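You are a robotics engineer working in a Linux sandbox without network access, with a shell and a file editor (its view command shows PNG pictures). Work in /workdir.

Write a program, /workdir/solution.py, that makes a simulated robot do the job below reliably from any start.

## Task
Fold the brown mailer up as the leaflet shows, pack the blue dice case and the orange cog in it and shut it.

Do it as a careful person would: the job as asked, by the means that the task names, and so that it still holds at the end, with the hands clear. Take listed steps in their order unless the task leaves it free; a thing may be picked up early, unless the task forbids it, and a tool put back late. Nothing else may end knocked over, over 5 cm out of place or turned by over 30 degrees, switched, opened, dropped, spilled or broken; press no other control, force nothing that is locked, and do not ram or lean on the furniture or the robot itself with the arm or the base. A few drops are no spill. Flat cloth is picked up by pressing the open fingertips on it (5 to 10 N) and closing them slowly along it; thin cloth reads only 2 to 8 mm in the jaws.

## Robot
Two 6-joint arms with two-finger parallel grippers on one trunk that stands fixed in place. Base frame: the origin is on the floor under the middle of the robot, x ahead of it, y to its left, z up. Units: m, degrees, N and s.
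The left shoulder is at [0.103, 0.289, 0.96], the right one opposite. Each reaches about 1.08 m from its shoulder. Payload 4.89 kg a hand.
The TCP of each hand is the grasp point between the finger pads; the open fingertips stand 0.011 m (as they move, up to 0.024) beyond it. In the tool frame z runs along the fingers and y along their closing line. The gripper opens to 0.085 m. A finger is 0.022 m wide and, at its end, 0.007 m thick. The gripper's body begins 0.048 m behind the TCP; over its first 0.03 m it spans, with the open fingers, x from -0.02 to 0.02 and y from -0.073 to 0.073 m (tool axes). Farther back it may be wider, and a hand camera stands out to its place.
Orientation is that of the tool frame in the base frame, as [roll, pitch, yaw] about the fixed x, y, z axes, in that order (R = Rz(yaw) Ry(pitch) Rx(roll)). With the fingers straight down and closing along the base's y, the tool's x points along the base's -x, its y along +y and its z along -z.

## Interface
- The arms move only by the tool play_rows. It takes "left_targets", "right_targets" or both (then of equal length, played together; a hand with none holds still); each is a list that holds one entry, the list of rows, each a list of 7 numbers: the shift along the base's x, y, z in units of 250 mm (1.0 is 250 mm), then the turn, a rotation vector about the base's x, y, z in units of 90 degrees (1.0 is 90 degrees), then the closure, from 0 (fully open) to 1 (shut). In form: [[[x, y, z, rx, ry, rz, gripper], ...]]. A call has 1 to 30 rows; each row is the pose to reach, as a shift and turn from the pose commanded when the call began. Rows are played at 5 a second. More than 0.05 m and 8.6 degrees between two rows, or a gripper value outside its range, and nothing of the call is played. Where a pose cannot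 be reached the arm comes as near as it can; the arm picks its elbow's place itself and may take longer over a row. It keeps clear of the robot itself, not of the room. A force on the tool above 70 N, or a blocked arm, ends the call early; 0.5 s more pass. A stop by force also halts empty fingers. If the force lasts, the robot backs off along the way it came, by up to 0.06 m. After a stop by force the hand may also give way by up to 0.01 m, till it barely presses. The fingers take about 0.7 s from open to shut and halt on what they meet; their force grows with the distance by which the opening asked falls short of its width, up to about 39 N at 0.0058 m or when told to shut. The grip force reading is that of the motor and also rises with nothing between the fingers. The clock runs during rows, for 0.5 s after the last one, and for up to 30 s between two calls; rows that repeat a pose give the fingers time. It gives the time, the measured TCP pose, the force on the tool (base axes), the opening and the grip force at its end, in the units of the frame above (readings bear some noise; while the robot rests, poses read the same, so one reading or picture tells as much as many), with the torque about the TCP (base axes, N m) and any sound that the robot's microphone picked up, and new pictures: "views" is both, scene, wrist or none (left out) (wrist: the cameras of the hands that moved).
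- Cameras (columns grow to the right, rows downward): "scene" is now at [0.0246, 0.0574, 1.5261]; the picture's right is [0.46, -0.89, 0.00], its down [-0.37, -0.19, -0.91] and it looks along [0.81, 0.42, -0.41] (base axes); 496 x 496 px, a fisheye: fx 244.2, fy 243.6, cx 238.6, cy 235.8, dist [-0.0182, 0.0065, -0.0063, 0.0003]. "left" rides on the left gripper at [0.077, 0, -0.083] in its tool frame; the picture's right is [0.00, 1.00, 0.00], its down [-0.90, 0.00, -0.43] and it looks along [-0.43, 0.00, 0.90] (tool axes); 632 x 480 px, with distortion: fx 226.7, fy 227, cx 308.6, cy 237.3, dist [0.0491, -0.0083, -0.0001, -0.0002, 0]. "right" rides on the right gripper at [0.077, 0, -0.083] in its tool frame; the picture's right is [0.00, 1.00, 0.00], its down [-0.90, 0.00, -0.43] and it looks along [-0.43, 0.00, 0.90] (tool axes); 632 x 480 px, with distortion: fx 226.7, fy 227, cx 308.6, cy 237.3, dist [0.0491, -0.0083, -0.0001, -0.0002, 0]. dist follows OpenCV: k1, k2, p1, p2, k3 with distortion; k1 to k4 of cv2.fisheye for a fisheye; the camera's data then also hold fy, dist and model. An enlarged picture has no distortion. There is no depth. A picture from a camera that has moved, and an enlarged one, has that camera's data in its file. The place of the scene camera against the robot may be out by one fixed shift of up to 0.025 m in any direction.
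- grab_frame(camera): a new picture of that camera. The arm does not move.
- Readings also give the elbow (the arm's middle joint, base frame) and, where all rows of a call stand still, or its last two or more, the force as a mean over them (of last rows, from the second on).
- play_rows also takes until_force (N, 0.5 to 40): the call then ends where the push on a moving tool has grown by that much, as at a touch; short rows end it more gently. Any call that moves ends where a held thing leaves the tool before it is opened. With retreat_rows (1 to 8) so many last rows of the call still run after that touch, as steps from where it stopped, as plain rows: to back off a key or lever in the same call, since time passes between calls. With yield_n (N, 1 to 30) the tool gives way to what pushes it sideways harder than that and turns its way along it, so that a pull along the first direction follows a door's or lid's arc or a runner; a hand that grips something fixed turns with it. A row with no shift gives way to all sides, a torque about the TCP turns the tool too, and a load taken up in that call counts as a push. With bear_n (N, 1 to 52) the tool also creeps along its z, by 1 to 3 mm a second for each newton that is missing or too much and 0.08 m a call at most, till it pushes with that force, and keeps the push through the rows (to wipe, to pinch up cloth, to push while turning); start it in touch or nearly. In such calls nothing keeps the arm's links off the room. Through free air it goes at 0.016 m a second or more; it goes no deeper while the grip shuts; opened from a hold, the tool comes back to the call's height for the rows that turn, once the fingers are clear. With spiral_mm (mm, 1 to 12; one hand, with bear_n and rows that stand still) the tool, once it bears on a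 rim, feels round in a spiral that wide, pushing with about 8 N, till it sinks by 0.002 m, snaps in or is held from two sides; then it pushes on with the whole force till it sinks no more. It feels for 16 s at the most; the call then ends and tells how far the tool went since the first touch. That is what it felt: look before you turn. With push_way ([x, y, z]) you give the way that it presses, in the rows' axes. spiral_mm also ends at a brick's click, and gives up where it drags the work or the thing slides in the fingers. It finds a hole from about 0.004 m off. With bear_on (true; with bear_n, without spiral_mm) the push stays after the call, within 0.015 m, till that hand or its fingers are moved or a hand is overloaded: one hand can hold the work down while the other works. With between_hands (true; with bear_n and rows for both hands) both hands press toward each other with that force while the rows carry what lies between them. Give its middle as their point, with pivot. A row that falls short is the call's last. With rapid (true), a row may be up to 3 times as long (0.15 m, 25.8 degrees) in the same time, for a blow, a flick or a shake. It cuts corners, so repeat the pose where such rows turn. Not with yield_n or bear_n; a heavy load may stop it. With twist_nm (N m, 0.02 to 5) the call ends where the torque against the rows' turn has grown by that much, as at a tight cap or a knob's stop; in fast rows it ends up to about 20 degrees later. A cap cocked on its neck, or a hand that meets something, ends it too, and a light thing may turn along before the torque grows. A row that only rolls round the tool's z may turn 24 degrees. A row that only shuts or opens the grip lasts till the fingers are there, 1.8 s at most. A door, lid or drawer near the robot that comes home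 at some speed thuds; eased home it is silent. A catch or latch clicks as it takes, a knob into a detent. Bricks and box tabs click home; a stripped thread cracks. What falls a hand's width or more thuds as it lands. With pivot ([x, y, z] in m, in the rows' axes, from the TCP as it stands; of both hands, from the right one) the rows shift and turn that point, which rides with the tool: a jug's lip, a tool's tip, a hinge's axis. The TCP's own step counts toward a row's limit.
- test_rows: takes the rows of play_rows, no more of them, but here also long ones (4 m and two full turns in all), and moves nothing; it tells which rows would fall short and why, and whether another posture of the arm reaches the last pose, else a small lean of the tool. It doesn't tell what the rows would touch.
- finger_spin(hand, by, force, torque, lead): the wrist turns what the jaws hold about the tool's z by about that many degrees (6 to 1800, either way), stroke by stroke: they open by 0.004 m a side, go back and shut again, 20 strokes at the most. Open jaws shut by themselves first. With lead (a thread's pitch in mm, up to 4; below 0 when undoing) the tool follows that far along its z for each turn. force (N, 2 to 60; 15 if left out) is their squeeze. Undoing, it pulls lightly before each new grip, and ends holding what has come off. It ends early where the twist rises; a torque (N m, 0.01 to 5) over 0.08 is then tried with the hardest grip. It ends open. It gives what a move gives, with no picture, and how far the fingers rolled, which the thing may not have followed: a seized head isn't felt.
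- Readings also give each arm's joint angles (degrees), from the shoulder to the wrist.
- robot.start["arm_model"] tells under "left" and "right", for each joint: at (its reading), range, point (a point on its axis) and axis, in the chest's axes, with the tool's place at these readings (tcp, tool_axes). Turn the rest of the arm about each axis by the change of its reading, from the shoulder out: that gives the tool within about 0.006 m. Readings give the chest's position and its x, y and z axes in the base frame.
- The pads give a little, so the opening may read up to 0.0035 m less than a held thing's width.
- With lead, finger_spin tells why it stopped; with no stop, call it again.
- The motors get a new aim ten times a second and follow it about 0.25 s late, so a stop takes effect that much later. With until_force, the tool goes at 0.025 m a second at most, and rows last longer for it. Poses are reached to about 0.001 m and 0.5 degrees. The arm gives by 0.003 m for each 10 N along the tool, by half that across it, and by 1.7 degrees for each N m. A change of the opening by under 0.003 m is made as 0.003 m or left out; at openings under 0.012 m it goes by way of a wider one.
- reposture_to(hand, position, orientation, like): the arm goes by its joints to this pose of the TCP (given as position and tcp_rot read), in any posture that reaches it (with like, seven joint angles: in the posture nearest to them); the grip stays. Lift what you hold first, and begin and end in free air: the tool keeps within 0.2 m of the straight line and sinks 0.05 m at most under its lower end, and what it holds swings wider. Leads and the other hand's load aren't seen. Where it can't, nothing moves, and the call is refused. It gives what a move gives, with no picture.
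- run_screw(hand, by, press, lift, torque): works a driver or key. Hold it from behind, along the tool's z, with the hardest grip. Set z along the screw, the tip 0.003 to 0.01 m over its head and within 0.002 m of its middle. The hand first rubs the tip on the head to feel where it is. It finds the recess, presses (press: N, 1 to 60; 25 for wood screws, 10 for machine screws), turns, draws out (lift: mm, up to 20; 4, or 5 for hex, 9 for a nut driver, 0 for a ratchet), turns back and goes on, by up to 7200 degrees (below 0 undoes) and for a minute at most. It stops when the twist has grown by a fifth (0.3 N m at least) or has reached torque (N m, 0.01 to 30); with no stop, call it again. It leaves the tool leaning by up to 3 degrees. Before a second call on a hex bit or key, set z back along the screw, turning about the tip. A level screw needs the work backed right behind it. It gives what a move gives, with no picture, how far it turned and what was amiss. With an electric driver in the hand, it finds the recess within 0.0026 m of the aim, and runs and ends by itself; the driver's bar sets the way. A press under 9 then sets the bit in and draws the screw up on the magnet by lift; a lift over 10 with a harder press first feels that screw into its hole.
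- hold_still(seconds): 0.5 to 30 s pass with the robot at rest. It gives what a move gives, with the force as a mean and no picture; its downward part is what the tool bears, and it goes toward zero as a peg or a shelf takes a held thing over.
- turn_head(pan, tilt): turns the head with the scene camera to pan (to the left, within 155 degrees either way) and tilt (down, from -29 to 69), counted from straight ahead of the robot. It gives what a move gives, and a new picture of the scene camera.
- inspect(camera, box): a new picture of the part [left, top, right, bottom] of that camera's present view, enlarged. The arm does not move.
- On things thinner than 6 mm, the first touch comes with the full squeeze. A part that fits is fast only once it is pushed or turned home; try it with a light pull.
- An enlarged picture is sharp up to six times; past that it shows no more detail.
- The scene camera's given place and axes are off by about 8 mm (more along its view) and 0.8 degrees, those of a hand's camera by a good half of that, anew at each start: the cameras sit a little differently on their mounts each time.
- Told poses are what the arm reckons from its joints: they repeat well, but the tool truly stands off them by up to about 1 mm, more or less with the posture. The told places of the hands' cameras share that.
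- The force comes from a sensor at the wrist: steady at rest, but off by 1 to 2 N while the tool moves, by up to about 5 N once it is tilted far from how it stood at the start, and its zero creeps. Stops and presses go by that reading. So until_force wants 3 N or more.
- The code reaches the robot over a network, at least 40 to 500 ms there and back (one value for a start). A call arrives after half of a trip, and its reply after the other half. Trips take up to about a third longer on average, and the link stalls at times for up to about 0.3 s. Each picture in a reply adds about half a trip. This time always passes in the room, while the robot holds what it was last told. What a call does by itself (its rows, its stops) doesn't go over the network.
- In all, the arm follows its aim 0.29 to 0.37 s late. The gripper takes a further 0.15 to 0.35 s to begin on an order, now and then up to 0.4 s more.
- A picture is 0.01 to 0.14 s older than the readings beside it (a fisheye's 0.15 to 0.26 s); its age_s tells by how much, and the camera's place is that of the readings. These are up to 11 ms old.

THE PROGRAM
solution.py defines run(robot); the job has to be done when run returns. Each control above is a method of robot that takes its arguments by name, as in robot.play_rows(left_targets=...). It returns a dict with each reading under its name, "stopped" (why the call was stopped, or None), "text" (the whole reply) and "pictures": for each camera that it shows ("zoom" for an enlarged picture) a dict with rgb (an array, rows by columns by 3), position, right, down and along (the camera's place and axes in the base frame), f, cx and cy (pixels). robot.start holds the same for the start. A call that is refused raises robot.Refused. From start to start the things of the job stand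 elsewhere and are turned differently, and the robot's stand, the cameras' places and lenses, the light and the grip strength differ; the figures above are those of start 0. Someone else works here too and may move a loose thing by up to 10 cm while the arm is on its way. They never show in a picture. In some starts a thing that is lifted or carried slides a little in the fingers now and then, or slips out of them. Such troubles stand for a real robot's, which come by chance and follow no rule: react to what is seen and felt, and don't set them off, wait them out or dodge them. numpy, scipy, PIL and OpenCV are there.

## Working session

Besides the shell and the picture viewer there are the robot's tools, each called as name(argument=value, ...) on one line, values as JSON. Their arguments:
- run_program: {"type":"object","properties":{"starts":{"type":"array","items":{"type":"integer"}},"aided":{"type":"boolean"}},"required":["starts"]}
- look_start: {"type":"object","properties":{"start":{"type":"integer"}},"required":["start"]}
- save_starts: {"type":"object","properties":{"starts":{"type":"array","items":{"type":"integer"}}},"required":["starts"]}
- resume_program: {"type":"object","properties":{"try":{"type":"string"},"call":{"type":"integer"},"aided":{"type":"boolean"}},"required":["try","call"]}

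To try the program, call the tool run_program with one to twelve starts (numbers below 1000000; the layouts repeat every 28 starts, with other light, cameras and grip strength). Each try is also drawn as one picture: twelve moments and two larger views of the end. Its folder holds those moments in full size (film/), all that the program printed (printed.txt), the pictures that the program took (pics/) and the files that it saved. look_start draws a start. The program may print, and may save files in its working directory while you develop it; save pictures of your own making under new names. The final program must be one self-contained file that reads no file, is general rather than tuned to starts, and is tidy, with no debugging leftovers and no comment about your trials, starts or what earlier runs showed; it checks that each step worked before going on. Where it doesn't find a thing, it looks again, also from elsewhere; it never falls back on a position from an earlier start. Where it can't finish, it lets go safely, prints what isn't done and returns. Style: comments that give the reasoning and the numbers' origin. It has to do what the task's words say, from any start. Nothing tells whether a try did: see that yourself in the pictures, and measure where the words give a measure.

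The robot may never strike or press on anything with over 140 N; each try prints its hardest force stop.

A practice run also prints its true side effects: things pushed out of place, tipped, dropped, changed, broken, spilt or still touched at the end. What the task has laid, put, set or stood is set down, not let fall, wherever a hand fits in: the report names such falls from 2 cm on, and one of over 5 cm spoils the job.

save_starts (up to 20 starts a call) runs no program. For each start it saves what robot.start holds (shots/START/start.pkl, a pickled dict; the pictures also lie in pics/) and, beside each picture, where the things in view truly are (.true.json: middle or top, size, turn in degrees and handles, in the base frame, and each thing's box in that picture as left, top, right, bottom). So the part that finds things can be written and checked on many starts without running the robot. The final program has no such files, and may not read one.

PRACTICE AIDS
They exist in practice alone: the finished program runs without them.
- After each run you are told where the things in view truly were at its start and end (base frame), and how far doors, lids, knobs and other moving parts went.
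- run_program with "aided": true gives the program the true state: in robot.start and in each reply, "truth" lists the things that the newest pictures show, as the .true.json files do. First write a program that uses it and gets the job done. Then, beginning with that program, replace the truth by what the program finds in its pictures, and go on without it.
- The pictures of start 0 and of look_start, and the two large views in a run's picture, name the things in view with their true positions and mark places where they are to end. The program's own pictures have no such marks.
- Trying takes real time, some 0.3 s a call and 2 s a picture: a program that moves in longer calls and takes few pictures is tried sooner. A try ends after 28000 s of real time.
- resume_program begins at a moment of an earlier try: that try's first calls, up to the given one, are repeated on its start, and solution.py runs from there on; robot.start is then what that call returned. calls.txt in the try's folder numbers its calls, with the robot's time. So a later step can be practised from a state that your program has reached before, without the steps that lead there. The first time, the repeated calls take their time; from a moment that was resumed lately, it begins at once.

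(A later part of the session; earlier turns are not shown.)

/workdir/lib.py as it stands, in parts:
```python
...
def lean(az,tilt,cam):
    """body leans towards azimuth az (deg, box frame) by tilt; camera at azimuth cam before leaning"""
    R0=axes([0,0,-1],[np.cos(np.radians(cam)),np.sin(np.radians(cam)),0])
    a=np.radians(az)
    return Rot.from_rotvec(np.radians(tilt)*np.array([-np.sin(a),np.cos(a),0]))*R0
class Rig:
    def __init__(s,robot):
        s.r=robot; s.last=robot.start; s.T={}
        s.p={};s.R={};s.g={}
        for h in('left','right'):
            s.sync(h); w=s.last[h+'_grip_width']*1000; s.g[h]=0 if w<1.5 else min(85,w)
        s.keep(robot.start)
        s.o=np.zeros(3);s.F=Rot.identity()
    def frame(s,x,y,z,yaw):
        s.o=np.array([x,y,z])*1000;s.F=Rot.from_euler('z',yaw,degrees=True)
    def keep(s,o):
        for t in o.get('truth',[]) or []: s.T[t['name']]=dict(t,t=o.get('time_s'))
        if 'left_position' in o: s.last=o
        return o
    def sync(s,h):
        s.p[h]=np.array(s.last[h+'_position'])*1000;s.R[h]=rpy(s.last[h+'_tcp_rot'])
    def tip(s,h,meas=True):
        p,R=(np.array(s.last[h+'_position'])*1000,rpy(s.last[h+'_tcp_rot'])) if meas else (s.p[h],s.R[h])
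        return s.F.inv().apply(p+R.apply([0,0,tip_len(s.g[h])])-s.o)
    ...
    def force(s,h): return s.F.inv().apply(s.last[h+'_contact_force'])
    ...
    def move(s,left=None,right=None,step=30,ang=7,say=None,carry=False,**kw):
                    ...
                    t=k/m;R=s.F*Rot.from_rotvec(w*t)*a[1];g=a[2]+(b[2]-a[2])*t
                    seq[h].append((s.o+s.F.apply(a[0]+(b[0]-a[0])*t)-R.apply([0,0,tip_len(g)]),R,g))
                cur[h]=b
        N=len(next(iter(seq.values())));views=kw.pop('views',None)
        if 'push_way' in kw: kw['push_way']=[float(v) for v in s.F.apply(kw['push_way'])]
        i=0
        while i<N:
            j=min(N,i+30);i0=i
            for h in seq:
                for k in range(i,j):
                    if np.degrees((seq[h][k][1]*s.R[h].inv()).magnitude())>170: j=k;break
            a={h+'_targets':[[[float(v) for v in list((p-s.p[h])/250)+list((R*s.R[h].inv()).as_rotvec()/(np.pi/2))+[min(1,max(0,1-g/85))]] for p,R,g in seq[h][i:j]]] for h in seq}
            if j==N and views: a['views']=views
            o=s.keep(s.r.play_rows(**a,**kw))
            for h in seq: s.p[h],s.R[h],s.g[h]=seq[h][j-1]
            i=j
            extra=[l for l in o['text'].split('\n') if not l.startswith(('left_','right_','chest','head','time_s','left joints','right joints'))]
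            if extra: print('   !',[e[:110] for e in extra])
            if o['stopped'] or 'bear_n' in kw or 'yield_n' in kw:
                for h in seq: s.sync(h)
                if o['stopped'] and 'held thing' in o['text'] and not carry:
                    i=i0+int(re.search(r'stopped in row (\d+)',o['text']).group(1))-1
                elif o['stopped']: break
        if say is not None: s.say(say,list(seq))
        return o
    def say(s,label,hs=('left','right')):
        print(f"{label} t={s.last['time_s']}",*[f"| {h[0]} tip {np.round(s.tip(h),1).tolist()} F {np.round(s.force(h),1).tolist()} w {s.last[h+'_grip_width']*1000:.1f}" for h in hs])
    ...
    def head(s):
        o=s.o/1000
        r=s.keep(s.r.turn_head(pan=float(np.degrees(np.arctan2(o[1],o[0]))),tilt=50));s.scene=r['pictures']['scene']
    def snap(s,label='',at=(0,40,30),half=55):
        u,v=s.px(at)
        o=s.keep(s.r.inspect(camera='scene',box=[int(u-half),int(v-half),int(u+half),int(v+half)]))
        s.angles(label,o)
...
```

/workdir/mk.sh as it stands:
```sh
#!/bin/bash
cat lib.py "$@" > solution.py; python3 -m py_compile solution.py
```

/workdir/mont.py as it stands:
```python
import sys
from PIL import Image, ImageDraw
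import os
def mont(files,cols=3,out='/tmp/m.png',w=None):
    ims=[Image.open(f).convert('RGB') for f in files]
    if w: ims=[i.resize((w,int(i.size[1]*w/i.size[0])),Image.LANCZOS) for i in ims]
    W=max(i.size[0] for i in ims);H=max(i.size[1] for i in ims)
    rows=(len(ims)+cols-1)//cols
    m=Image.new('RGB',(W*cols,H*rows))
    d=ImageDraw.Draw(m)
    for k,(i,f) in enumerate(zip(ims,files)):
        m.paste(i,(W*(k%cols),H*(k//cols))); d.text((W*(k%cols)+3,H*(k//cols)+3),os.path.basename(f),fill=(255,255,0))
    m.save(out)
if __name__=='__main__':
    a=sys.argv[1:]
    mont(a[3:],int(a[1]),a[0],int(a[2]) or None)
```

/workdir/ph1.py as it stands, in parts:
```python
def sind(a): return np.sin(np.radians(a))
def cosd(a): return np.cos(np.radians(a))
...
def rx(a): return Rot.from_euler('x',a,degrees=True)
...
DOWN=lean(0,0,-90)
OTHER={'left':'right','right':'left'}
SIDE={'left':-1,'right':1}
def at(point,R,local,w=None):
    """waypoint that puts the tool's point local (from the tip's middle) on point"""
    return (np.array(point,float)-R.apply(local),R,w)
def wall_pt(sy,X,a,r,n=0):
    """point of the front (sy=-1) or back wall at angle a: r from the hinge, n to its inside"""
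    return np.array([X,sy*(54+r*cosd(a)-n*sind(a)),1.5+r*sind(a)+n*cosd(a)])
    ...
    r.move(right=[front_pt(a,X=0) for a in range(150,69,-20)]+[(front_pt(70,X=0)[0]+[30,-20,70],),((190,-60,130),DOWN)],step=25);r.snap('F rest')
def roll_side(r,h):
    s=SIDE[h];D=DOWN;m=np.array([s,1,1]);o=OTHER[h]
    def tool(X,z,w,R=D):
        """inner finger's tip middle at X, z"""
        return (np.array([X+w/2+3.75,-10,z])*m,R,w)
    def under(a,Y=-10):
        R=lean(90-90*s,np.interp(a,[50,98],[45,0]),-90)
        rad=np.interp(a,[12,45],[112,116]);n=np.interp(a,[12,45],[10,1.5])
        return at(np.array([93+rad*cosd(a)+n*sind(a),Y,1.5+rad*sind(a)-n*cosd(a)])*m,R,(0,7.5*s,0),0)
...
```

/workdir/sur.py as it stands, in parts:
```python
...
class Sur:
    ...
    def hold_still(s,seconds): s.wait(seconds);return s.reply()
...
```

View /workdir/start0/pics/000_scene.png

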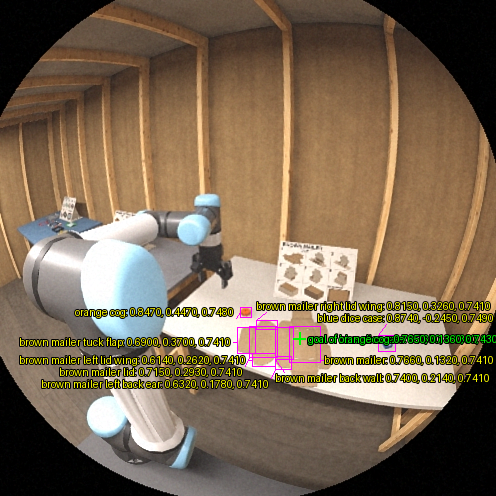

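```bash
cd /workdir; cat model.py; cat sur.py; cat t.py
```

```text
"""offline geometry: blank, gripper, arm (mm)"""
import numpy as np, cv2, pickle
from scipy.spatial.transform import Rotation as Rot
def mir(p,sx=1,sy=1): return [(x*sx,y*sy) for x,y in p]
def sym(p): return list(p)+[(-x,y) for x,y in p[::-1]]
def symy(p): return list(p)+[(x,-y) for x,y in p[::-1]]
EAR=[(90,57),(134,57.5),(138,61),(138,99.5),(113,112.5),(90,114)]
WING=[(82,117.5),(91,119),(100,123),(110,130),(118,137),(127,148),(135.5,163),(135.5,195),(82,213.5)]
# name:(parent,pivot,axis,polygon)
P={'floor':(None,None,None,[(93,-54),(93,54),(-93,54),(-93,-54)]),
 'FW':('floor',(0,-54),(-1,0),sym([(90,-54),(90,-116.7),(10.5,-116.7),(8,-110),(3,-106.5)])),
 'BW':('floor',(0,54),(1,0),sym([(90,54),(90,117)])),
 'L':('BW',(0,117),(1,0),sym([(82,117),(82,221.4)])),
 'TF':('L',(0,221.4),(1,0),sym([(77,221.4),(77,258),(74.5,267),(68,274.5),(58,277.3)]))}
for n,s in(('R',1),('L',-1)):
    ax=(0,-s)
    P[n+'FE']=('FW',(90*s,0),ax,mir(EAR,s,-1));P[n+'BE']=('BW',(90*s,0),ax,mir(EAR,s,1))
    P[n+'LW']=('L',(82*s,0),ax,mir(WING,s))
    P[n+'OW']=('floor',(93*s,0),ax,mir(symy([(93,55.5),(156.2,55.5)]),s))
    P[n+'WT']=(n+'OW',(156.2*s,0),ax,mir(symy([(156.2,51),(162.9,51)]),s))
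    P[n+'IW']=(n+'WT',(162.9*s,0),ax,mir(symy([(162.9,51),(223.5,48),(223.5,38),(227,36),(227,20),(223.5,18)]),s))
def fk(A):
    T={}
    for n,(par,piv,ax,poly) in P.items():
        if par is None: T[n]=(np.eye(3),np.zeros(3));continue
        R=Rot.from_rotvec(np.array([ax[0],ax[1],0.])*np.radians(A.get(n,0))).as_matrix();c=np.array([piv[0],piv[1],1.5])
        Rp,tp=T[par];T[n]=(Rp@R,tp+Rp@(c-R@c))
    return T
def poly3(A,z=1.5):
    T=fk(A);return {n:np.c_[np.array(P[n][3],float),np.full(len(P[n][3]),z)]@T[n][0].T+T[n][1] for n in P}
def sd2(poly,q):
    poly=np.array(poly,float);a=poly;b=np.roll(poly,-1,0);e=b-a
    w=q[:,None]-a;t=np.clip((w*e).sum(-1)/(e*e).sum(-1),0,1);d=np.linalg.norm(w-t[...,None]*e,axis=-1).min(1)
    c=((a[:,1]>q[:,1:2])!=(b[:,1]>q[:,1:2]))&(q[:,0:1]<e[:,0]*(q[:,1:2]-a[:,1])/np.where(e[:,1]==0,1e-9,e[:,1])+a[:,0])
    return np.where(c.sum(1)%2,-d,d)
def pdist(A,pts):
    T=fk(A);out={}
    for n in P:
        q=(pts-T[n][1])@T[n][0];dz=np.abs(q[:,2]-1.5)-1.5
        m=dz<40
        d=np.full(len(q),99.)
        if m.any():
            a=sd2(P[n][3],q[m,:2]);b=dz[m]
            d[m]=np.hypot(np.maximum(a,0),np.maximum(b,0))+np.minimum(np.maximum(a,b),0)
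        out[n]=d
    return out
def tip_len(w): return 11+np.sqrt(57.5**2-(37-(85-w)/2)**2)-44
def _box(c,h,R=np.eye(3),s=3.0):
    g=[np.linspace(-a,a,max(2,int(np.ceil(2*a/s))+1)) for a in h]
    G=np.stack(np.meshgrid(*g,indexing='ij'),-1).reshape(-1,3)
    G=G[(np.abs(np.abs(G)-np.array(h))<1e-6).any(1)]
    return G@R.T+c
def _link(a,b,hx,r,s=4):
    a=np.array([0,*a]);b=np.array([0,*b]);d=b-a;L=np.linalg.norm(d);z=d/L;x=np.array([1.,0,0])
    return _box((a+b)/2,(hx,r,L/2+r*0.7),np.c_[x,np.cross(z,x),z],s)
def _cyl(z0,z1,r):
    t=np.linspace(0,2*np.pi,40,endpoint=False);return np.array([(r*np.cos(a),r*np.sin(a),z) for z in np.arange(z0,z1+.1,6) for a in t])
_C={}
def gripper(w):
    """dict part->points, tool frame with origin at the finger tips"""
    w=round(w)
    if w in _C: return _C[w]
    G={};e=tip_len(w)-11;y=w/2;B=149.4+e
    for n,s in(('+',1),('-',-1)):
        m=np.array([1,s,1])
        G['pad'+n]=_box((0,y+3.75,-18.75),(11,3.75,18.75),s=2)*m
        G['fin'+n]=np.r_[_box((0,y+10.5,-25),(7,3,19)),_link((y+7.7,-44.5),(y+25.7,-51),13.5,6)]*m
        G['spr'+n]=_link((y+7.7,-44.5),(13.2,60.9-B),19.5,6)*m
        k=(85-w)/85*0.8;kn=(30.6+31.7*np.cos(k-.119),54.9+31.7*np.sin(k-.119)-B)
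        G['cpl'+n]=np.r_[_link((y+25.7,-51),kn,13.5,6),_link(kn,(30.6,54.9-B),13.5,6)]*m
    G['base']=np.r_[_box((0,0,60-B),(24,40,16),s=5),_cyl(-B-60,45-B,39)]
    G['cam']=np.r_[_box((77,0,138.4-83-B-8),(14,14,14),s=5),_link((0,0),(0,1),1,1)*0+(40,0,20-B),_box((55,0,32-B),(20,5,8),s=5)]
    G['blk']=_box((-51,0,20-B-12),(12,21,23),s=5)
    _C[w]=G;return G
def hand_pts(tip,R,w): return {k:R.apply(v)+tip for k,v in gripper(w).items()}
def clear(A,tip,R,w,lim=4):
    H=hand_pts(np.array(tip,float),R,w);names=list(H);pts=np.concatenate([H[k] for k in names]);idx=np.concatenate([[i]*len(H[k]) for i,k in enumerate(names)])
    D=pdist(A,pts);D['table']=pts[:,2];out=[]
    for n,d in D.items():
        for i,k in enumerate(names):
            v=d[idx==i].min()
            if v<lim: out.append((round(float(v),1),k,n))
    return sorted(out)
# ---- arm
_S=pickle.load(open('/workdir/shots/0/start.pkl','rb'))['arm_model']
J=[0,1,3,4,5,6]
def arm_fk(h,q):
    M=_S[h];R=np.eye(3);t=np.zeros(3);pts=[];axs=[]
    for k,j in enumerate(J):
        c=np.array(M['point'][j])*1000+[0,0,960];a=np.array(M['axis'][j]);a=a/np.linalg.norm(a)
        pts.append(R@c+t);axs.append(R@a)
        r=Rot.from_rotvec(a*np.radians(q[k]-M['at'][j])).as_matrix();t=t+R@(c-r@c);R=R@r
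    return R@(np.array(M['tcp'])*1000+[0,0,960])+t,R@np.array(M['tool_axes']).T,np.array(pts),np.array(axs)
LIM=np.array([_S['left']['range'][j] for j in J])
def arm_ik(h,p,R,q):
    q=np.array(q,float)
    for it in range(60):
        t,r,pts,ax=arm_fk(h,q);e=np.r_[(p-t)/300,Rot.from_matrix(R@r.T).as_rotvec()]
        if np.linalg.norm(e)<1e-4: break
        Jm=np.r_[np.cross(ax,t-pts).T/300,ax.T];dq=np.linalg.solve(Jm.T@Jm+1e-4*np.eye(6),Jm.T@e)
        q=np.clip(q+np.degrees(dq*min(1,0.3/np.abs(dq).max())),LIM[:,0],LIM[:,1])
    return q,np.linalg.norm(e)*300
def draw(A,hands,az=-60,el=30,size=500,scale=1.1,c=(0,20,60),label=''):
    a,e=np.radians([az,el]);v=np.array([np.cos(a)*np.cos(e),np.sin(a)*np.cos(e),np.sin(e)]);r=np.array([-np.sin(a),np.cos(a),0]);u=np.cross(v,r)
    im=np.full((size,size,3),240,np.uint8);pts=[];col=[]
    T=fk(A)
    for n in P:
        poly=np.array(P[n][3],float);lo,hi=poly.min(0),poly.max(0)
        g=np.stack(np.meshgrid(np.arange(lo[0],hi[0],.9),np.arange(lo[1],hi[1],.9)),-1).reshape(-1,2);d=sd2(poly,g);g=g[d<0];d=d[d<0]
        pts.append(np.c_[g,np.full(len(g),1.5)]@T[n][0].T+T[n][1]);sh=.65+.35*abs(T[n][0][:,2]@[.3,.5,.81])
        col.append(np.where((d>-1.2)[:,None],[60,40,20],np.array([200,160,110])*sh))
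    for tip,R,w in hands:
        for k,p in hand_pts(np.array(tip,float),R,w).items():
            pts.append(p);col.append(np.tile({'pad':(0,160,255),'cam':(255,0,0),'bas':(90,90,90)}.get(k[:3],(20,20,20)),(len(p),1)))
    pts=np.concatenate(pts)-c;col=np.concatenate(col);o=np.argsort(pts@v)
    x=(size/2+pts@r*scale).astype(int)[o];y=(size/2-pts@u*scale).astype(int)[o];col=col[o];m=(x>0)&(y>0)&(x<size-1)&(y<size-1)
    X=np.stack([x[m],x[m]+1,x[m],x[m]+1],1).ravel();Y=np.stack([y[m],y[m],y[m]+1,y[m]+1],1).ravel();im[Y,X]=np.repeat(col[m],4,0)
    cv2.putText(im,label,(5,15),0,.5,(0,0,0));return im
"""My own surrogate of the cell, built from measured numbers; same calls as the robot."""
import numpy as np, mujoco, sys
from scipy.spatial.transform import Rotation as Rot
import model as M
LONG={'FW':'front wall','BW':'back wall','L':'lid','TF':'tuck flap'}
for a,b in(('L','left'),('R','right')):
    for k,v in dict(FE='front ear',BE='back ear',LW='lid wing',OW='outer wall',WT='wall top',IW='inner wall').items(): LONG[a+k]=b+' '+v
LEN={'FW':180,'BW':180,'L':164,'TF':154,'FE':57,'BE':57,'LW':96,'OW':111,'WT':102,'IW':102}
RANGE={'WT':(-20,100),'IW':(-20,102)}
def key(n): return n if n in LEN else n[1:]
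def mesh(name,poly,piv):
    v=[(x-piv[0],y-piv[1],z) for x,y in poly for z in(-1.5,1.5)]
    return f'<mesh name="{name}" vertex="{" ".join(f"{c/1000:.5f}" for p in v for c in p)}"/>'
def rect(x0,x1,y0,y1): return [(x0,y0),(x1,y0),(x1,y1),(x0,y1)]
def build(o,yaw,edge,mu):
    meshes=[]
    def body(n):
        par,piv,ax,poly=M.P[n];piv=piv or(0,0);pp=(M.P[par][1] or(0,0)) if par else None
        s=-1 if n[0]=='L' and n!='L' else 1
        polys=[poly]
        if n=='floor': polys=[rect(-84.3,84.3,-54,54)]+[M.mir(rect(*a),t) for t in(1,-1) for a in((89,93,-54,54),(84.3,89,40,54),(84.3,89,-54,-40),(84.3,89,-17,17))]
        if n=='FW': polys=[rect(-90,90,-116.7,-54)]
        if n[1:]=='IW': polys=[M.mir(M.symy([(162.9,51),(223,48)]),s)]
        if n[1:]=='OW': polys=[poly]
        g=''
        for i,p in enumerate(polys):
            meshes.append(mesh(f'{n}{i}',p,piv));g+=f'<geom name="{n}.{i}" class="card" type="mesh" mesh="{n}{i}"/>'
        if par is None: head=f'<body name="{n}" pos="{o[0]} {o[1]} 0.7415" euler="0 0 {yaw}"><freejoint/>'
        else:
            lo,hi=RANGE.get(key(n),(-120,178))
            head=f'<body name="{n}" pos="{(piv[0]-pp[0])/1000} {(piv[1]-pp[1])/1000} 0"><joint name="{n}" axis="{ax[0]} {ax[1]} 0" armature="5e-5" damping="0.004" stiffness="1" range="{lo} {hi}" solreflimit="0.003 1" solimplimit="0.99 0.999 0.001"/>'
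        return head+g+''.join(body(c) for c in M.P if M.P[c][0]==n)+'</body>'
    card=body('floor')
    hands=''
    for h,ct,ca in(('left',2,5),('right',4,3)):
        G=lambda n,t,size,pos='0.001 0 0',c='hand',ex='euler="1 0 0"':f'<geom name="{h}.{n}" class="{c}" contype="{ct}" conaffinity="{ca}" type="{t}" size="{size}" pos="{pos}" {ex}/>'
        s=f'<body name="{h}" gravcomp="1"><inertial pos="0 0 0" mass="0.3" diaginertia="0.003 0.003 0.003"/>'
        s+=''.join(f'<joint name="{h}{a}" type="slide" axis="{v}" stiffness="2600" damping="45"/>' for a,v in(('x','1 0 0'),('y','0 1 0'),('z','0 0 1')))
        s+=f'<joint name="{h}b" type="ball" stiffness="34" damping="0.5"/>'
        s+=G('palm','box','0.024 0.04 0.016','0 0 -0.0784',ex='')+G('base','cylinder','0.039 0.09','0 0 -0.183',ex='')+G('cam','box','0.014 0.014 0.014','0.077 0 -0.091',ex='')+G('blk','box','0.012 0.021 0.023','-0.051 0 -0.13',ex='')+G('stalk','box','0.02 0.005 0.008','0.055 0 -0.106',ex='')
        for n,sg in(('+',1),('-',-1)):
            s+=G('spr'+n,'box','0.0195 0.006 0.031')+G('cpl'+n,'box','0.0135 0.006 0.028')+G('drv'+n,'box','0.0135 0.006 0.02')
            s+=f'<body name="{h}f{n}" gravcomp="1" pos="0 0 0.011"><inertial pos="0 0 0" mass="0.1" diaginertia="1e-4 1e-4 1e-4"/><joint name="{h}f{n}" type="slide" axis="0 {sg} 0" damping="60" range="0 0.043"/>'
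            s+=G('pad'+n,'box','0.011 0.00375 0.01875',f'0 {sg*.00375} -0.01875','pad','')+G('fin'+n,'box','0.007 0.003 0.019',f'0 {sg*.0105} -0.025',ex='')+G('fol'+n,'box','0.0135 0.015 0.008',f'0 {sg*.0167} -0.048',ex='')+'</body>'
        hands+=s+'</body>'
    return f'''<mujoco><option timestep="0.001" integrator="implicitfast" cone="elliptic" impratio="10"><flag midphase="disable"/></option>
<default><geom solref="0.003 1" solimp="0.97 0.995 0.001"/><default class="card"><geom density="170" friction="{mu['card']}" contype="1" conaffinity="7"/></default>
<default class="hand"><geom friction="{mu['hand']}" priority="1"/></default><default class="pad"><geom friction="{mu['pad']}" priority="2"/></default></default>
<asset>{''.join(meshes)}</asset><worldbody><geom name="table" type="box" size="0.4 0.7 0.02" pos="{edge+0.4} 0 0.72" friction="{mu['table']}" priority="1" contype="1" conaffinity="7"/>{card}{hands}</worldbody>
<contact><exclude body1="BW" body2="LLW"/><exclude body1="BW" body2="RLW"/></contact><equality>{''.join(f'<joint joint1="{h}f+" joint2="{h}f-" solref="0.003 1" solimp="0.99 0.999 0.001"/>' for h in('left','right'))}</equality>
<actuator>{''.join(f'<position name="{h}{n}" joint="{h}f{n}" kp="13000" forcerange="-39 39"/>' for h in('left','right') for n in '+-')}</actuator></mujoco>'''
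class Refused(Exception): pass
class Sur:
    Refused=Refused
    def __init__(s,o=(0.522,-0.05),yaw=-90,edge=0.447,my=0.27,mu=None,folded=None,err=(0,0,0),quiet=False,vary=None):
        mu=dict(dict(card=.4,table=.65,pad=.7,hand=.6),**(mu or{}));s.quiet=quiet
        s.m=m=mujoco.MjModel.from_xml_string(build(o,yaw,edge,mu));s.d=d=mujoco.MjData(m);s.err=err
        s.N=list(LONG);s.ja=np.array([m.joint(n).qposadr[0] for n in s.N]);s.ji=np.array([m.joint(n).id for n in s.N])
        s.My=np.array([my*LEN[key(n)]/180*(vary or{}).get(n,1) for n in s.N]);s.mx=np.full(len(s.N),11.3);s.rest=np.zeros(len(s.N))
        for n,(mx,rest,now) in (folded or{}).items(): i=s.N.index(n);s.mx[i]=mx;s.rest[i]=rest;d.qpos[s.ja[i]]=np.radians(now)
        s.p={'left':np.array([.5,.35,1.05]),'right':np.array([.5,-.35,1.05])};s.R={h:Rot.from_euler('xyz',[180,0,180],degrees=True) for h in s.p};s.w={h:.085 for h in s.p};s.wa=dict(s.w);s.wg={h:-1 for h in s.p}
        s.q={'left':np.array([-10,10,100,110,90,-10.]),'right':np.array([-10,10,100,110,90,-10.])}
        for h in s.p:
            a=m.joint(h+'x').qposadr[0];d.qpos[a:a+3]=s.p[h];d.qpos[a+3:a+7]=s.R[h].as_quat(scalar_first=True);d.qpos[a+7:a+9]=.0425
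            s.q[h],_=M.arm_ik(h,s.p[h]*1000,s.R[h].as_matrix(),s.q[h])
        s.shots=[];s.log={};s.latch=set();s.heard='';s.wait(.1);s.start=s.reply()
    def aim(s,h,p,R,w,dt):
        m=s.m;a=m.joint(h+'x').qposadr[0];m.qpos_spring[a:a+3]=p;m.qpos_spring[a+3:a+7]=R.as_quat(scalar_first=True)
        s.wa[h]+=np.clip(w-s.wa[h],-.12*dt,.12*dt);i=m.actuator(h+'+').id;s.d.ctrl[i:i+2]=s.wa[h]/2
        W=float(np.clip(s.d.qpos[a+7:a+9].sum()*1000,0,85))
        if abs(W-s.wg[h])>.02:
            s.wg[h]=W;e=M.tip_len(W);y=W/2;k=(85-W)/85*.8;kn=(30.6+31.7*np.cos(k-.119),54.9+31.7*np.sin(k-.119)-138.4)
            for n,sg in(('+',1),('-',-1)):
                m.body_pos[m.body(f'{h}f{n}').id,2]=e/1000
                for g,A,B in(('spr',(y+7.7,e-44.5),(13.2,60.9-138.4)),('cpl',(y+25.7,e-51),kn),('drv',kn,(30.6,54.9-138.4))):
                    i=m.geom(f'{h}.{g}{n}').id;m.geom_pos[i]=(0,sg*(A[0]+B[0])/2000,(A[1]+B[1])/2000);t=np.arctan2(-sg*(A[0]-B[0]),A[1]-B[1]);m.geom_quat[i]=(np.cos(t/2),np.sin(t/2),0,0)
    def tick(s,n=10):
        th=np.degrees(s.d.qpos[s.ja]);s.mx=np.maximum(s.mx,np.abs(th));e=.425*s.mx+6.5
        s.rest=np.clip(s.rest,th-e,th+e);s.m.qpos_spring[s.ja]=np.radians(s.rest);s.m.jnt_stiffness[s.ji]=s.My/np.radians(e)
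        for k in 'LR':
            i=[s.N.index(k+n) for n in('OW','WT','IW')]
            if th[i].sum()>266 and k not in s.latch: s.latch.add(k);s.heard='heard: click, click'
            if k in s.latch: s.m.qpos_spring[s.ja[i]]=np.radians([89.6,88,91.6]);s.m.jnt_stiffness[s.ji[i]]=30
        mujoco.mj_step(s.m,s.d,n)
    def note(s):
        f=np.zeros(6);acc={}
        for i,c in enumerate(s.d.contact):
            a,b=sorted(s.m.geom(g).name for g in c.geom)
            ha,hb=[x.startswith(('left','right')) for x in(a,b)]
            if not(ha or hb) and 'table' in(a,b): continue
            if ha and hb and a[:4]==b[:4]: continue
            mujoco.mj_contactForce(s.m,s.d,i,f);k=tuple(x[0]+x[x.index('.'):] if hh else x.split('.')[0] for x,hh in((a,ha),(b,hb)));acc[k]=acc.get(k,0)+f[0]
        for k,v in acc.items(): s.log[k]=max(s.log.get(k,0),v)
    def wait(s,t):
        for i in range(int(t*100)):
            for h in s.p: s.aim(h,s.p[h],s.R[h],s.w[h],.01)
            s.tick()
    def pose(s,h):
        a=s.m.joint(h+'x').qposadr[0];return s.d.qpos[a:a+3].copy(),Rot.from_quat(s.d.qpos[a+3:a+7],scalar_first=True),s.d.qpos[a+7:a+9].sum()
    def F(s,h):
        a=s.m.joint(h+'x').dofadr[0];return s.d.qfrc_constraint[a:a+3].copy()
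    def angles(s): return {n:float(np.degrees(s.d.qpos[a])) for n,a in zip(s.N,s.ja)}
    def reply(s,stopped=None):
        o={'stopped':stopped,'text':(stopped or 'time_s')+(s.heard and '\n'+s.heard),'time_s':round(s.d.time,1),'pictures':{'scene':dict(position=np.array([0,0,1.5]),right=np.array([0,-1.,0]),down=np.array([-1.,0,0]),along=np.array([0,0,-1.]),f=244,fy=244,cx=240,cy=240,dist=[0]*4)}}
        s.heard=''
        for h in s.p:
            p,R,w=s.pose(h);a=s.m.joint(h+'x').dofadr[0]
            o.update({h+'_position':list(p),h+'_tcp_rot':list(R.as_euler('xyz',degrees=True)),h+'_contact_force':list(s.F(h)),h+'_moment':list(R.apply(s.d.qfrc_constraint[a+3:a+6])),h+'_grip_width':w,h+'_grasp_force':abs(s.d.actuator_force[s.m.actuator(h+'+').id]),h+'_joint angles':list(np.insert(s.q[h],2,0))})
        R=Rot.from_quat(s.d.qpos[3:7],scalar_first=True)
        o['truth']=[dict(name='brown mailer',centre=list(s.d.qpos[:3]+[s.err[0]/1000,s.err[1]/1000,0]),yaw=round(R.as_euler('xyz',degrees=True)[2]+s.err[2],1),tilt=round(float(np.degrees(np.arccos(min(1,R.as_matrix()[2,2])))),1))]+[dict(name='brown mailer '+LONG[n],now=v) for n,v in s.angles().items()]
        return o
    def play_rows(s,left_targets=None,right_targets=None,until_force=None,bear_n=None,push_way=None,bear_on=False,views=None,**kw):
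        rows={h:np.array(r[0]) for h,r in(('left',left_targets),('right',right_targets)) if r is not None};s.log={}
        p0={h:s.p[h].copy() for h in rows};R0=dict(s.R);F0={h:s.F(h) for h in rows};creep={h:np.zeros(3) for h in rows};stop=None;warn=set()
        n=len(next(iter(rows.values())));assert n<=30
        for i in range(n+1):
            seg={}
            for h,r in rows.items():
                a=r[i-1] if i else np.r_[np.zeros(6),1-s.w[h]/.085];b=r[min(i,n-1)]
                Ra,Rb=[Rot.from_rotvec(x[3:6]*np.pi/2)*R0[h] for x in(a,b)];w=(Rb*Ra.inv()).as_rotvec();seg[h]=(a,b,Ra,w)
                if np.linalg.norm(b[:3]-a[:3])>.2001 or np.degrees(np.linalg.norm(w))>8.61: raise Refused('row too long')
                s.q[h],e=M.arm_ik(h,(p0[h]+b[:3]*.25)*1000,Rb.as_matrix(),s.q[h])
                if e>1: warn.add(f'{h} unreachable')
                if s.q[h][2]<15: warn.add(f'{h} near stretched')
                if abs(np.sin(np.radians(s.q[h][4])))<.25: warn.add(f'{h} near wrist singularity')
            T=.5 if i==n else .2
            if until_force: T=max([T]+[np.linalg.norm(b[:3]-a[:3])*.25/.025 for a,b,_,_ in seg.values()])
            if i<n and all(np.allclose(a[:6],b[:6]) for a,b,_,_ in seg.values()): T=max([T]+[abs(a[6]-b[6])*.7 for a,b,_,_ in seg.values()])
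            K=int(round(T*100))
            for k in range(1,K+1):
                for h,(a,b,Ra,w) in seg.items():
                    t=k/K;s.R[h]=Rot.from_rotvec(w*t)*Ra;s.w[h]=(1-b[6])*.085
                    if bear_n:
                        u=np.array(push_way,float) if push_way is not None else s.R[h].apply([0,0,1]);u/=np.linalg.norm(u)
                        creep[h]+=u*np.clip((bear_n+s.F(h)@u)*.002,-.025,.025)*.01
                    s.p[h]=p0[h]+(a[:3]+(b[:3]-a[:3])*t)*.25+creep[h]
                for h in s.p: s.aim(h,s.p[h],s.R[h],s.w[h],.01)
                s.tick()
                if k%5==0: s.note()
                for h,(a,b,_,_) in seg.items():
                    dv=b[:3]-a[:3];L=np.linalg.norm(dv)
                    if np.linalg.norm(s.F(h))>70 and not bear_n: stop='force above 70 N'
                    if until_force and L>1e-6 and -(s.F(h)-F0[h])@dv/L>until_force: stop='the force on the tool changed by as much as was asked'
                if stop: break
            if stop:
                for h in rows: s.p[h]=s.pose(h)[0]
                s.wait(.5);break
        if not s.quiet: print('      ~',' '.join(f'{a}/{b}:{v:.0f}' for (a,b),v in sorted(s.log.items()) if v>.3),*warn)
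        return s.reply(stop)
    def hold_still(s,seconds): s.wait(seconds);return s.reply()
    def turn_head(s,**k): return s.reply()
    def inspect(s,**k):
        R=Rot.from_quat(s.d.qpos[3:7],scalar_first=True);o=s.d.qpos[:3]-R.apply([0,0,.0015]);H=[]
        for h in s.p:
            p,r,w=s.pose(h);w=float(np.clip(w*1000,0,85));H.append((R.inv().apply(p-o)*1000+(R.inv()*r).apply([0,0,M.tip_len(w)]),R.inv()*r,w))
        s.shots.append((s.angles(),H));return s.reply()
    def film(s,out='/tmp/m.png',cols=4,idx=None,**kw):
        from PIL import Image
        ims=[M.draw(*s.shots[i],label=str(i),**kw) for i in (idx or range(len(s.shots)))]
        while len(ims)%cols: ims.append(ims[0]*0)
        Image.fromarray(np.vstack([np.hstack(ims[i:i+cols]) for i in range(0,len(ims),cols)])).save(out)
import sur,time,sys
exec(open('solution.py').read())
t=time.time()
S=sur.Sur(o=(0.642,-0.033),edge=0.462,quiet='q' in sys.argv)
run(S)
print(time.time()-t)
S.film(size=320,scale=.65,cols=5,c=(0,50,70))
```

```bash
cd /workdir; cat >> ph1.py <<'EOF'
def right_back(r,h,a0=55,a1=94):
    s=SIDE[h]
    def pt(a): return (wall_pt(1,s*60,a,150,-13),lean(90-90*s,60,-90),0)
    r.move(**{h:[((s*230,60,150),lean(90-90*s,30,-90),0),(pt(a0)[0]+[s*130,0,0],pt(a0)[1]),pt(a0)]+[pt(a) for a in np.linspace(a0+8,a1,5)]},step=40,say='upright');r.snap('upright')
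    r.move(**{h:[pt(a) for a in (80,70,a0)]+[(pt(a0)[0]+[s*130,0,0],),((s*230,20,150),lean(90-90*s,30,-90),0)]},step=40);r.snap('released')
EOF
cat > e6.py <<'EOF'
def run(robot):
    r=Rig(robot);r.frame(0.5819,-0.0549,0.74,-87);r.say('start');r.head()
    right_back(r,'left')
    roll_side(r,'left')
EOF
./mk.sh ph1.py e6.py
```

```text
(no output)
```

resume_program(try="017_start5", call=83, aided=true)

```text
start 5: the program ran to its end; ended at 220 s after 24 calls; force stops 0; side effects: pm box is still touched; pm box front is still touched; picture: runs/018_start5/film.png
truly, at the start (base frame, m): brown mailer middle [0.642, -0.033, 0.741], turned -90.0 degrees; blue dice case middle [0.807, -0.295, 0.749], turned -178.0 degrees; brown mailer inside top [0.646, -0.033, 0.743], turned -90.0 degrees; orange cog middle [0.825, 0.233, 0.748], turned 151.0 degrees; brown mailer right inner wall middle [0.641, -0.227, 0.741], turned to 0.0 degrees (shut 90.0, open 0.0); brown mailer right wall top middle [0.641, -0.193, 0.741], turned to 0.0 degrees (shut 90.0, open 0.0); brown mailer right back ear middle [0.726, -0.147, 0.741], turned to 0.0 degrees (shut 90.0, open 0.0); brown mailer right outer wall middle [0.641, -0.158, 0.741], turned to -0.0 degrees (shut 90.0, open 0.0); brown mailer right lid wing middle [0.811, -0.138, 0.741], turned to 0.0 degrees (shut 90.0, open 0.0); brown mailer right front ear middle [0.557, -0.146, 0.741], turned to -0.0 degrees (shut 90.0, open 0.0); brown mailer left inner wall middle [0.642, 0.161, 0.741], turned to 0.0 degrees (shut 90.0, open 0.0); brown mailer left wall top middle [0.642, 0.127, 0.741], turned to 0.0 degrees (shut 90.0, open 0.0); brown mailer left outer wall middle [0.642, 0.092,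 0.741], turned to -0.0 degrees (shut 90.0, open 0.0); brown mailer left front ear middle [0.558, 0.081, 0.741], turned to -0.0 degrees (shut 90.0, open 0.0); brown mailer left back ear middle [0.726, 0.081, 0.741], turned to 0.0 degrees (shut 90.0, open 0.0); brown mailer back wall middle [0.727, -0.033, 0.741], turned to -0.0 degrees (shut 90.0, open 0.0)
truly, at the end (base frame, m): brown mailer middle [0.583, -0.073, 0.741], turned -87.0 degrees; blue dice case middle [0.807, -0.295, 0.749], turned -178.0 degrees; brown mailer inside top [0.587, -0.073, 0.743], turned -87.0 degrees; orange cog middle [0.825, 0.233, 0.748], turned 151.0 degrees; brown mailer front wall middle [0.528, -0.077, 0.773], turned to 89.6 degrees (shut 90.0, open 0.0); brown mailer right front ear middle [0.558, -0.166, 0.772], turned to 88.5 degrees (shut 90.0, open 0.0); brown mailer right outer wall middle [0.59, -0.198, 0.742], turned to 0.0 degrees (shut 90.0, open 0.0); brown mailer right back ear middle [0.629, -0.163, 0.778], turned to 83.8 degrees (shut 90.0, open 0.0); brown mailer back wall middle [0.647, -0.07, 0.771], turned to 71.0 degrees (shut 90.0, open 0.0); brown mailer left front ear middle [0.545, 0.022, 0.772], turned to 71.2 degrees (shut 90.0, open 0.0); brown mailer right wall top middle [0.592, -0.233, 0.742], turned to 0.1 degrees (shut 90.0, open 0.0); brown mailer left back ear middle [0.618, 0.022, 0.778], turned to 83.2 degrees (shut 90.0, open 0.0); brown mailer left inner wall middle [0.571, 0.12, 0.743], turned to 0.9 degrees (shut 90.0, open 0.0); brown mailer left wall top middle [0.573, 0.086, 0.742], turned to 0.8 degrees (shut 90.0, open 0.0); brown mailer left lid wing middle [0.666, 0.037, 0.851], turned to 1.4 degrees (shut 90.0, open 0.0); brown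 mailer left outer wall middle [0.575, 0.051, 0.742], turned to -0.0 degrees (shut 90.0, open 0.0)
truly, parts that move: brown mailer right inner wall turns from 90 (shut) to 0 (open) degrees: 0 at the start, 0 to 0 on the way, 0 at the end; brown mailer right wall top turns from 90 (shut) to 0 (open) degrees: 0 at the start, 0 to 0.2 on the way, 0.1 at the end; brown mailer right back ear turns from 90 (shut) to 0 (open) degrees: 0 at the start, -14.3 to 159.6 on the way, 83.8 at the end; brown mailer right outer wall turns from 90 (shut) to 0 (open) degrees: -0 at the start, -0 to 0.3 on the way, 0 at the end; brown mailer right lid wing turns from 90 (shut) to 0 (open) degrees: 0 at the start, 0 to 0 on the way, 0 at the end; brown mailer right front ear turns from 90 (shut) to 0 (open) degrees: -0 at the start, -20.8 to 169.3 on the way, 88.5 at the end; brown mailer left inner wall turns from 90 (shut) to 0 (open) degrees: 0 at the start, 0 to 1 on the way, 0.9 at the end; brown mailer left wall top turns from 90 (shut) to 0 (open) degrees: 0 at the start, -0.5 to 0.8 on the way, 0.8 at the end
start t=174.4 | l tip [-164.9, -28.7, 92.7] F [-0.2, 0.3, 0.1] w 0.0 | r tip [38.7, -53.1, 8.7] F [3.6, -4.2, 22.6] w 3.2
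upright t=180.2 | l tip [-60.1, 57.3, 151.8] F [0.5, 1.2, 1.3] w 0.0
  # upright BW=93 FW=90 LBE=83 LFE=91 LLW=3 L=4 RBE=84 RFE=89 TF=1 [([0.0, 1.0, 2.0], -87.0, 0)]
  # released BW=77 FW=90 LBE=83 LFE=91 LLW=2 L=1 RBE=84 RFE=89 [([-1.0, 1.0, 2.0], -87.0, 0)]
lifted t=188.9 | r tip [38.6, -55.4, 37.0] F [0.7, 0.3, -2.4] w 3.2
  # lifted BW=72 FW=74 LBE=83 LFE=91 RBE=84 RFE=88 [([-1.0, -4.0, 17.0], -87.0, 17)]
   ! ['stopped in row 3 (right hand): the held thing left the tool; the commanded pose is now the measured one']
under t=191.7 | l tip [-212.4, -36.1, 8.4] F [1.1, 1.4, 1.0] w 0.0
   ! ['stopped in row 5 (right hand): the held thing left the tool; the commanded pose is now the measured one']
lowered t=194.1 | l tip [-209.9, -35.7, 13.9] F [1.0, 1.3, 1.8] w 0.0 | r tip [38.7, -54.8, 4.3] F [0.7, -0.3, 0.4] w 2.8
holdw t=196.4 | r tip [38.7, -54.6, 4.0] F [1.6, -6.0, 21.5] w 2.8
  # lowered BW=71 FW=89 LBE=83 LFE=91 LIW=1 LWT=1 L=1 RBE=84 RFE=88 [([19.0, -1.0, 1.0], -87.0, 0)]
S98 t=201.3 | l tip [-86.7, -10.5, 116.8] F [-0.5, 0.6, 0.7] w 0.0
  # S98 BW=71 FW=89 LBE=83 LFE=91 LLW=1 LWT=1 L=1 RBE=84 RFE=88 [([19.0, -1.0, 1.0], -87.0, 0)]
T150 t=205.8 | l tip [-79.2, -10.5, 25.0] F [0.2, 1.5, 0.2] w 34.3
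  # T150 BW=71 FW=89 LBE=83 LFE=91 LIW=1 LLW=1 LWT=1 RBE=84 RFE=88 [([19.0, -1.0, 1.0], -87.0, 0)]
lock t=211.5 | l tip [-93.3, -10.2, 13.1] F [-0.5, 1.3, -0.7] w 11.2
  # lock BW=71 FW=90 LBE=83 LFE=62 LIW=1 LLW=1 LWT=1 RBE=84 RFE=88 [([19.0, -1.0, 1.0], -87.0, 0)]
  # free BW=71 FW=90 LBE=83 LFE=71 LIW=1 LLW=1 LWT=1 RBE=84 RFE=88 [([19.0, 0.0, 1.0], -87.0, 0)]
seat t=217.8 | l tip [-90.8, -10.3, 57.4] F [-0.7, 0.5, 0.1] w 0.0
  # seated BW=71 FW=90 LBE=83 LFE=71 LIW=1 LLW=1 LWT=1 RBE=84 RFE=88 [([18.0, 0.0, 1.0], -87.0, 0)]
```

```bash
cd /workdir; ls runs/018_start5/pics | grep png; cat runs/018_start5/calls.txt | tail -26; python3 mont.py /tmp/a.png 4 1400 $(ls runs/018_start5/pics/*zoom.png | head -8)
```

```text
107_scene.png
109_zoom.png
111_zoom.png
115_zoom.png
121_zoom.png
123_zoom.png
125_zoom.png
128_zoom.png
130_zoom.png
133_zoom.png
82 171.8 s inspect
83 174.4 s play_rows
84 175.6 s turn_head
85 180.2 s play_rows
86 180.5 s inspect
87 184.8 s play_rows
88 185.0 s inspect
89 187.0 s play_rows
90 188.9 s play_rows
91 189.1 s inspect
92 190.6 s play_rows
93 191.7 s play_rows
94 194.1 s play_rows
95 196.4 s play_rows
96 196.6 s inspect
97 201.3 s play_rows
98 201.6 s inspect
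99 205.8 s play_rows
100 206.0 s inspect
101 211.5 s play_rows
102 211.7 s inspect
103 215.5 s play_rows
104 215.8 s inspect
105 217.8 s play_rows
106 219.8 s play_rows
107 220.1 s inspect
```

View /tmp/a.png

```text
read_image /tmp/a.png failed: ret.returncode=1, ret.stderr=b'convert: the picture is 5600x2800 pixels; each side may be at most 4096\n'
```

```bash
cd /workdir; python3 mont.py /tmp/a.png 3 450 $(ls runs/018_start5/pics/*zoom.png | head -6)
```

```text
(no output)
```

View /tmp/a.png

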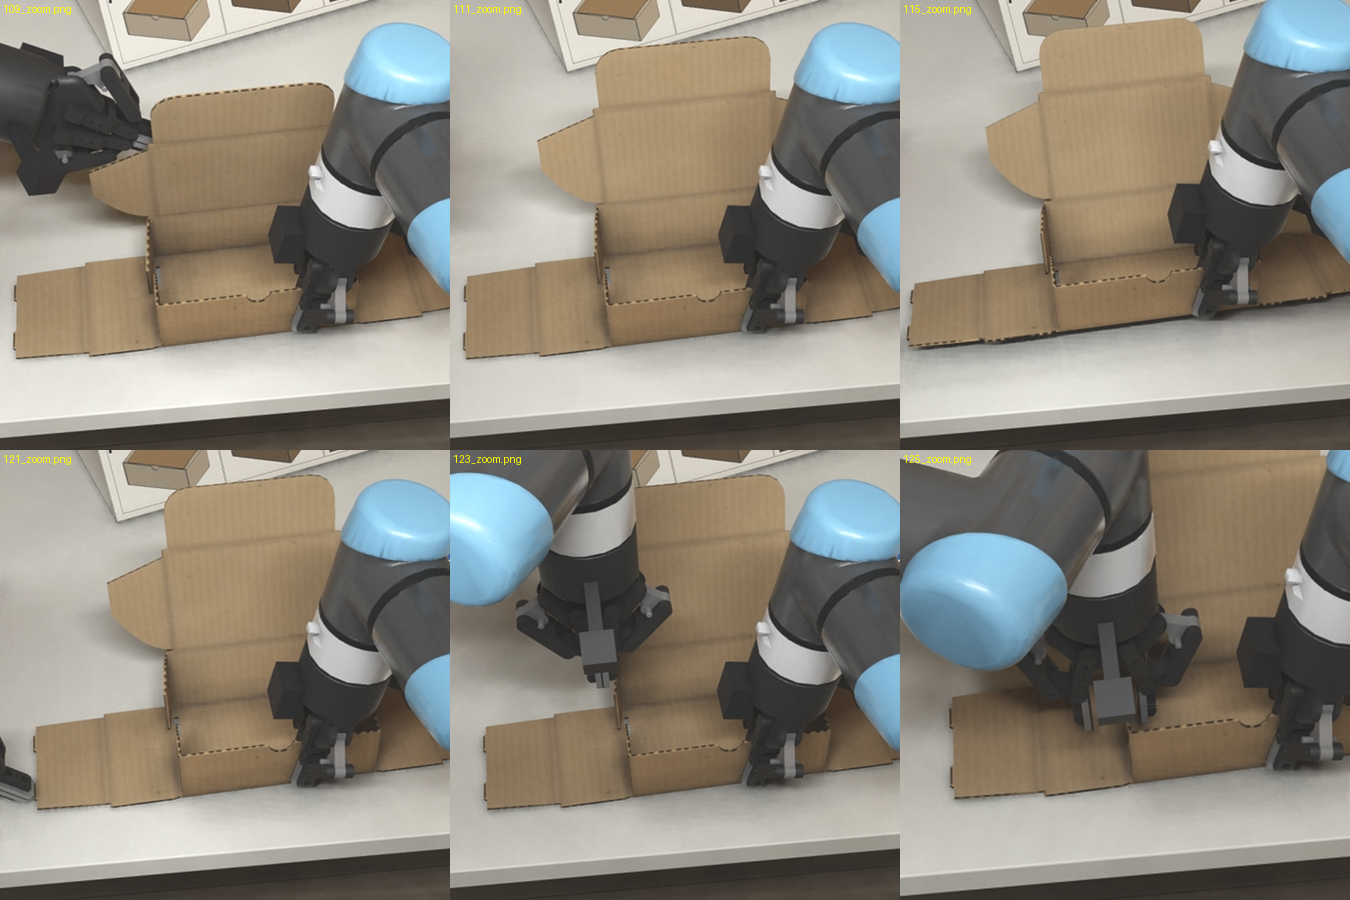

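```bash
cd /workdir; python3 - <<'EOF'
s=open('lib.py').read()
s=s.replace("s.p={};s.R={};s.g={}\n","s.p={};s.R={};s.g={};s.unsure=set()\n")
s=s.replace("""            if o['stopped'] or 'bear_n' in kw or 'yield_n' in kw:
                for h in seq: s.sync(h)
""","""            for h in seq:
                if h in s.unsure and np.linalg.norm(o[h+'_contact_force'])<4: s.sync(h);s.unsure.discard(h)
            if o['stopped'] or 'bear_n' in kw or 'yield_n' in kw:
                for h in seq:
                    s.sync(h)
                    if not o['stopped']: s.p[h]-=.45*np.array(o[h+'_contact_force']);s.unsure.add(h)
""")
open('lib.py','w').write(s)
s=open('ph1.py').read()
a=s.index("def roll_side(r,h):");b=s.index("def right_back")
s=s[:a]+'''def strip_pt(s,a,Y=-10):
    R=lean(90-90*s,np.interp(a,[50,98],[50,0]),-90)
    rad=np.interp(a,[12,45],[112,116]);n=np.interp(a,[12,45],[10,1.5])
    return at(np.array([s*(93+rad*cosd(a)+n*sind(a)),Y,1.5+rad*sind(a)-n*cosd(a)]),R,(0,7.5*s,0),0)
def lift_strip(r,h):
    s=SIDE[h];m=np.array([s,1,1]);o=OTHER[h]
    p,R,_=strip_pt(s,12,-36)
    r.move(**{h:[(np.array([250,-36,70])*m,R,0),(np.array([248,-36,9])*m,)]},step=45)
    r.move(**{o:[((-s*38,-54,10),),((-s*38,-51,9+25),),((-s*38,-45,9+46),)]},step=10,say='lifted',carry=True);r.snap('lifted')
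    r.move(**{h:[(np.array([211,-36,9])*m,)]},step=15,say='under')
    r.move(**{o:[((-s*38,-51,9+25),),((-s*38,-54,9),)],h:[(None,),strip_pt(s,14,-36)]},step=8,say='lowered',carry=True)
    r.move(**{o:[(None,)]*7},bear_n=22,push_way=[0,0,-1],bear_on=True,say='holdw');r.snap('lowered')
def roll_side(r,h,a0=20):
    s=SIDE[h];D=DOWN;m=np.array([s,1,1]);o=OTHER[h]
    def tool(X,z,w,R=D):
        """inner finger's tip middle at X, z"""
        return (np.array([X+w/2+3.75,-10,z])*m,R,w)
    def top(f,l=48):
        wt=min(90,.55*f);hx,hz=93-6.7*sind(wt),64.7+6.7*cosd(wt)
        X,z=hx-l*sind(f)+1.5*cosd(f),hz+l*cosd(f)+1.5*sind(f)
        X+=np.interp(f,[80,100],[3.75,-3.75])
        gap=np.interp(f,[90,130,170],[12,3,0])
        return tool(X,z,np.interp(f,[0,60],[0,1])*(94.5+gap-X-3.75))
    r.move(**{h:[strip_pt(s,a,np.interp(a,[30,70],[-36,-10])) for a in np.linspace(a0,98,14)]},step=16,say='S98');r.snap('S98')
    def jaws(lam,Xi,zi,Xo=94.5,Y=-10):
        """inner pad's lower edge at (Xi,zi), hand leaning inward by lam, outer pad's upper end on X=Xo"""
        w=(Xo-Xi+37*sind(lam))/cosd(lam)
        return (np.array([s*(Xi+w/2*cosd(lam)),Y,zi+w/2*sind(lam)]),lean(90+90*s,lam,-90),w)
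    def st(l): r.snap(l,at=(s*50,0,40),half=45)
    r.move(**{h:[top(f) for f in(20,30,45,60,75,90,105,120,135,150)]},step=10,say='T150');st('T150')
    o=r.move(**{h:[jaws(*a) for a in((6,63,18),(12,67,12),(12,71,11),(12,75,11.5),(12,79,12),(10,82,12),(8,85,12),(5,86.5,12))]+[(None,)]*2},step=2,say='lock');st('lock')
    if 'click' not in o['text']: return False
    p=r.tip(h,False)
    r.move(**{h:[(p,D,30),(p,),((s*89.5,-10,80),),(None,None,0),(None,),(None,),((s*89.5,-10,71),)]},step=20);st('free')
    r.move(**{h:[((s*89.5,-10,58),)]},step=3,until_force=20,say='seat')
    r.move(**{h:[((s*89.5,-10,90),),((s*170,-40,130),)]});st('seated')
    return True
'''+s[b:]
open('ph1.py','w').write(s)
EOF
cat > e6.py <<'EOF'
def run(robot):
    r=Rig(robot);r.frame(0.5819,-0.0549,0.74,-87);r.say('start');r.head()
    if r.last['time_s']>150:
        r.p['right']-=.45*np.array(r.last['right_contact_force']);r.unsure.add('right')
        lift_strip(r,'left');s=-1
        r.move(left=[strip_pt(s,a,-36) for a in (20,30,40,50,60,70,55,40,25)]+[(strip_pt(s,25,-36)[0]+[-50,0,0],),((-260,-20,130),)],step=20);r.snap('pre')
        right_back(r,'left')
        r.move(left=[((-270,-36,110),strip_pt(s,22)[1]),(strip_pt(s,22,-36)[0]+[-50,0,0],),strip_pt(s,22,-36)])
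        roll_side(r,'left',22)
    else:
        r.frame(0.519,-0.06,0.74,-90)
        def face(a,rad,back=0,X=0): return at(wall_pt(1,X,a,rad,-1.5),rx(-back)*DOWN,(11,0,0))
        r.p['right']-=.45*np.array(r.last['right_contact_force'])
        p=r.tip('right',False)
        for dz in(3,6,9,12,15):
            o=r.move(right=[(p+[0,-dz*.3,-dz],)],step=3,say='more');r.snap()
            if np.linalg.norm(r.force('right'))>58: break
        r.keep(robot.hold_still(seconds=8));r.snap('dwell')
        r.move(right=[face(145,52,15),face(124,52,25),face(126,120,20),face(126,205)]+[face(a,205) for a in range(120,69,-10)]+[(face(70,205)[0]+[0,10,60],)],step=35);r.snap('B rest')
EOF
./mk.sh ph1.py e6.py; grep -n "68.8 s" runs/017_start5/calls.txt
```

```text
35:35 68.8 s play_rows
```

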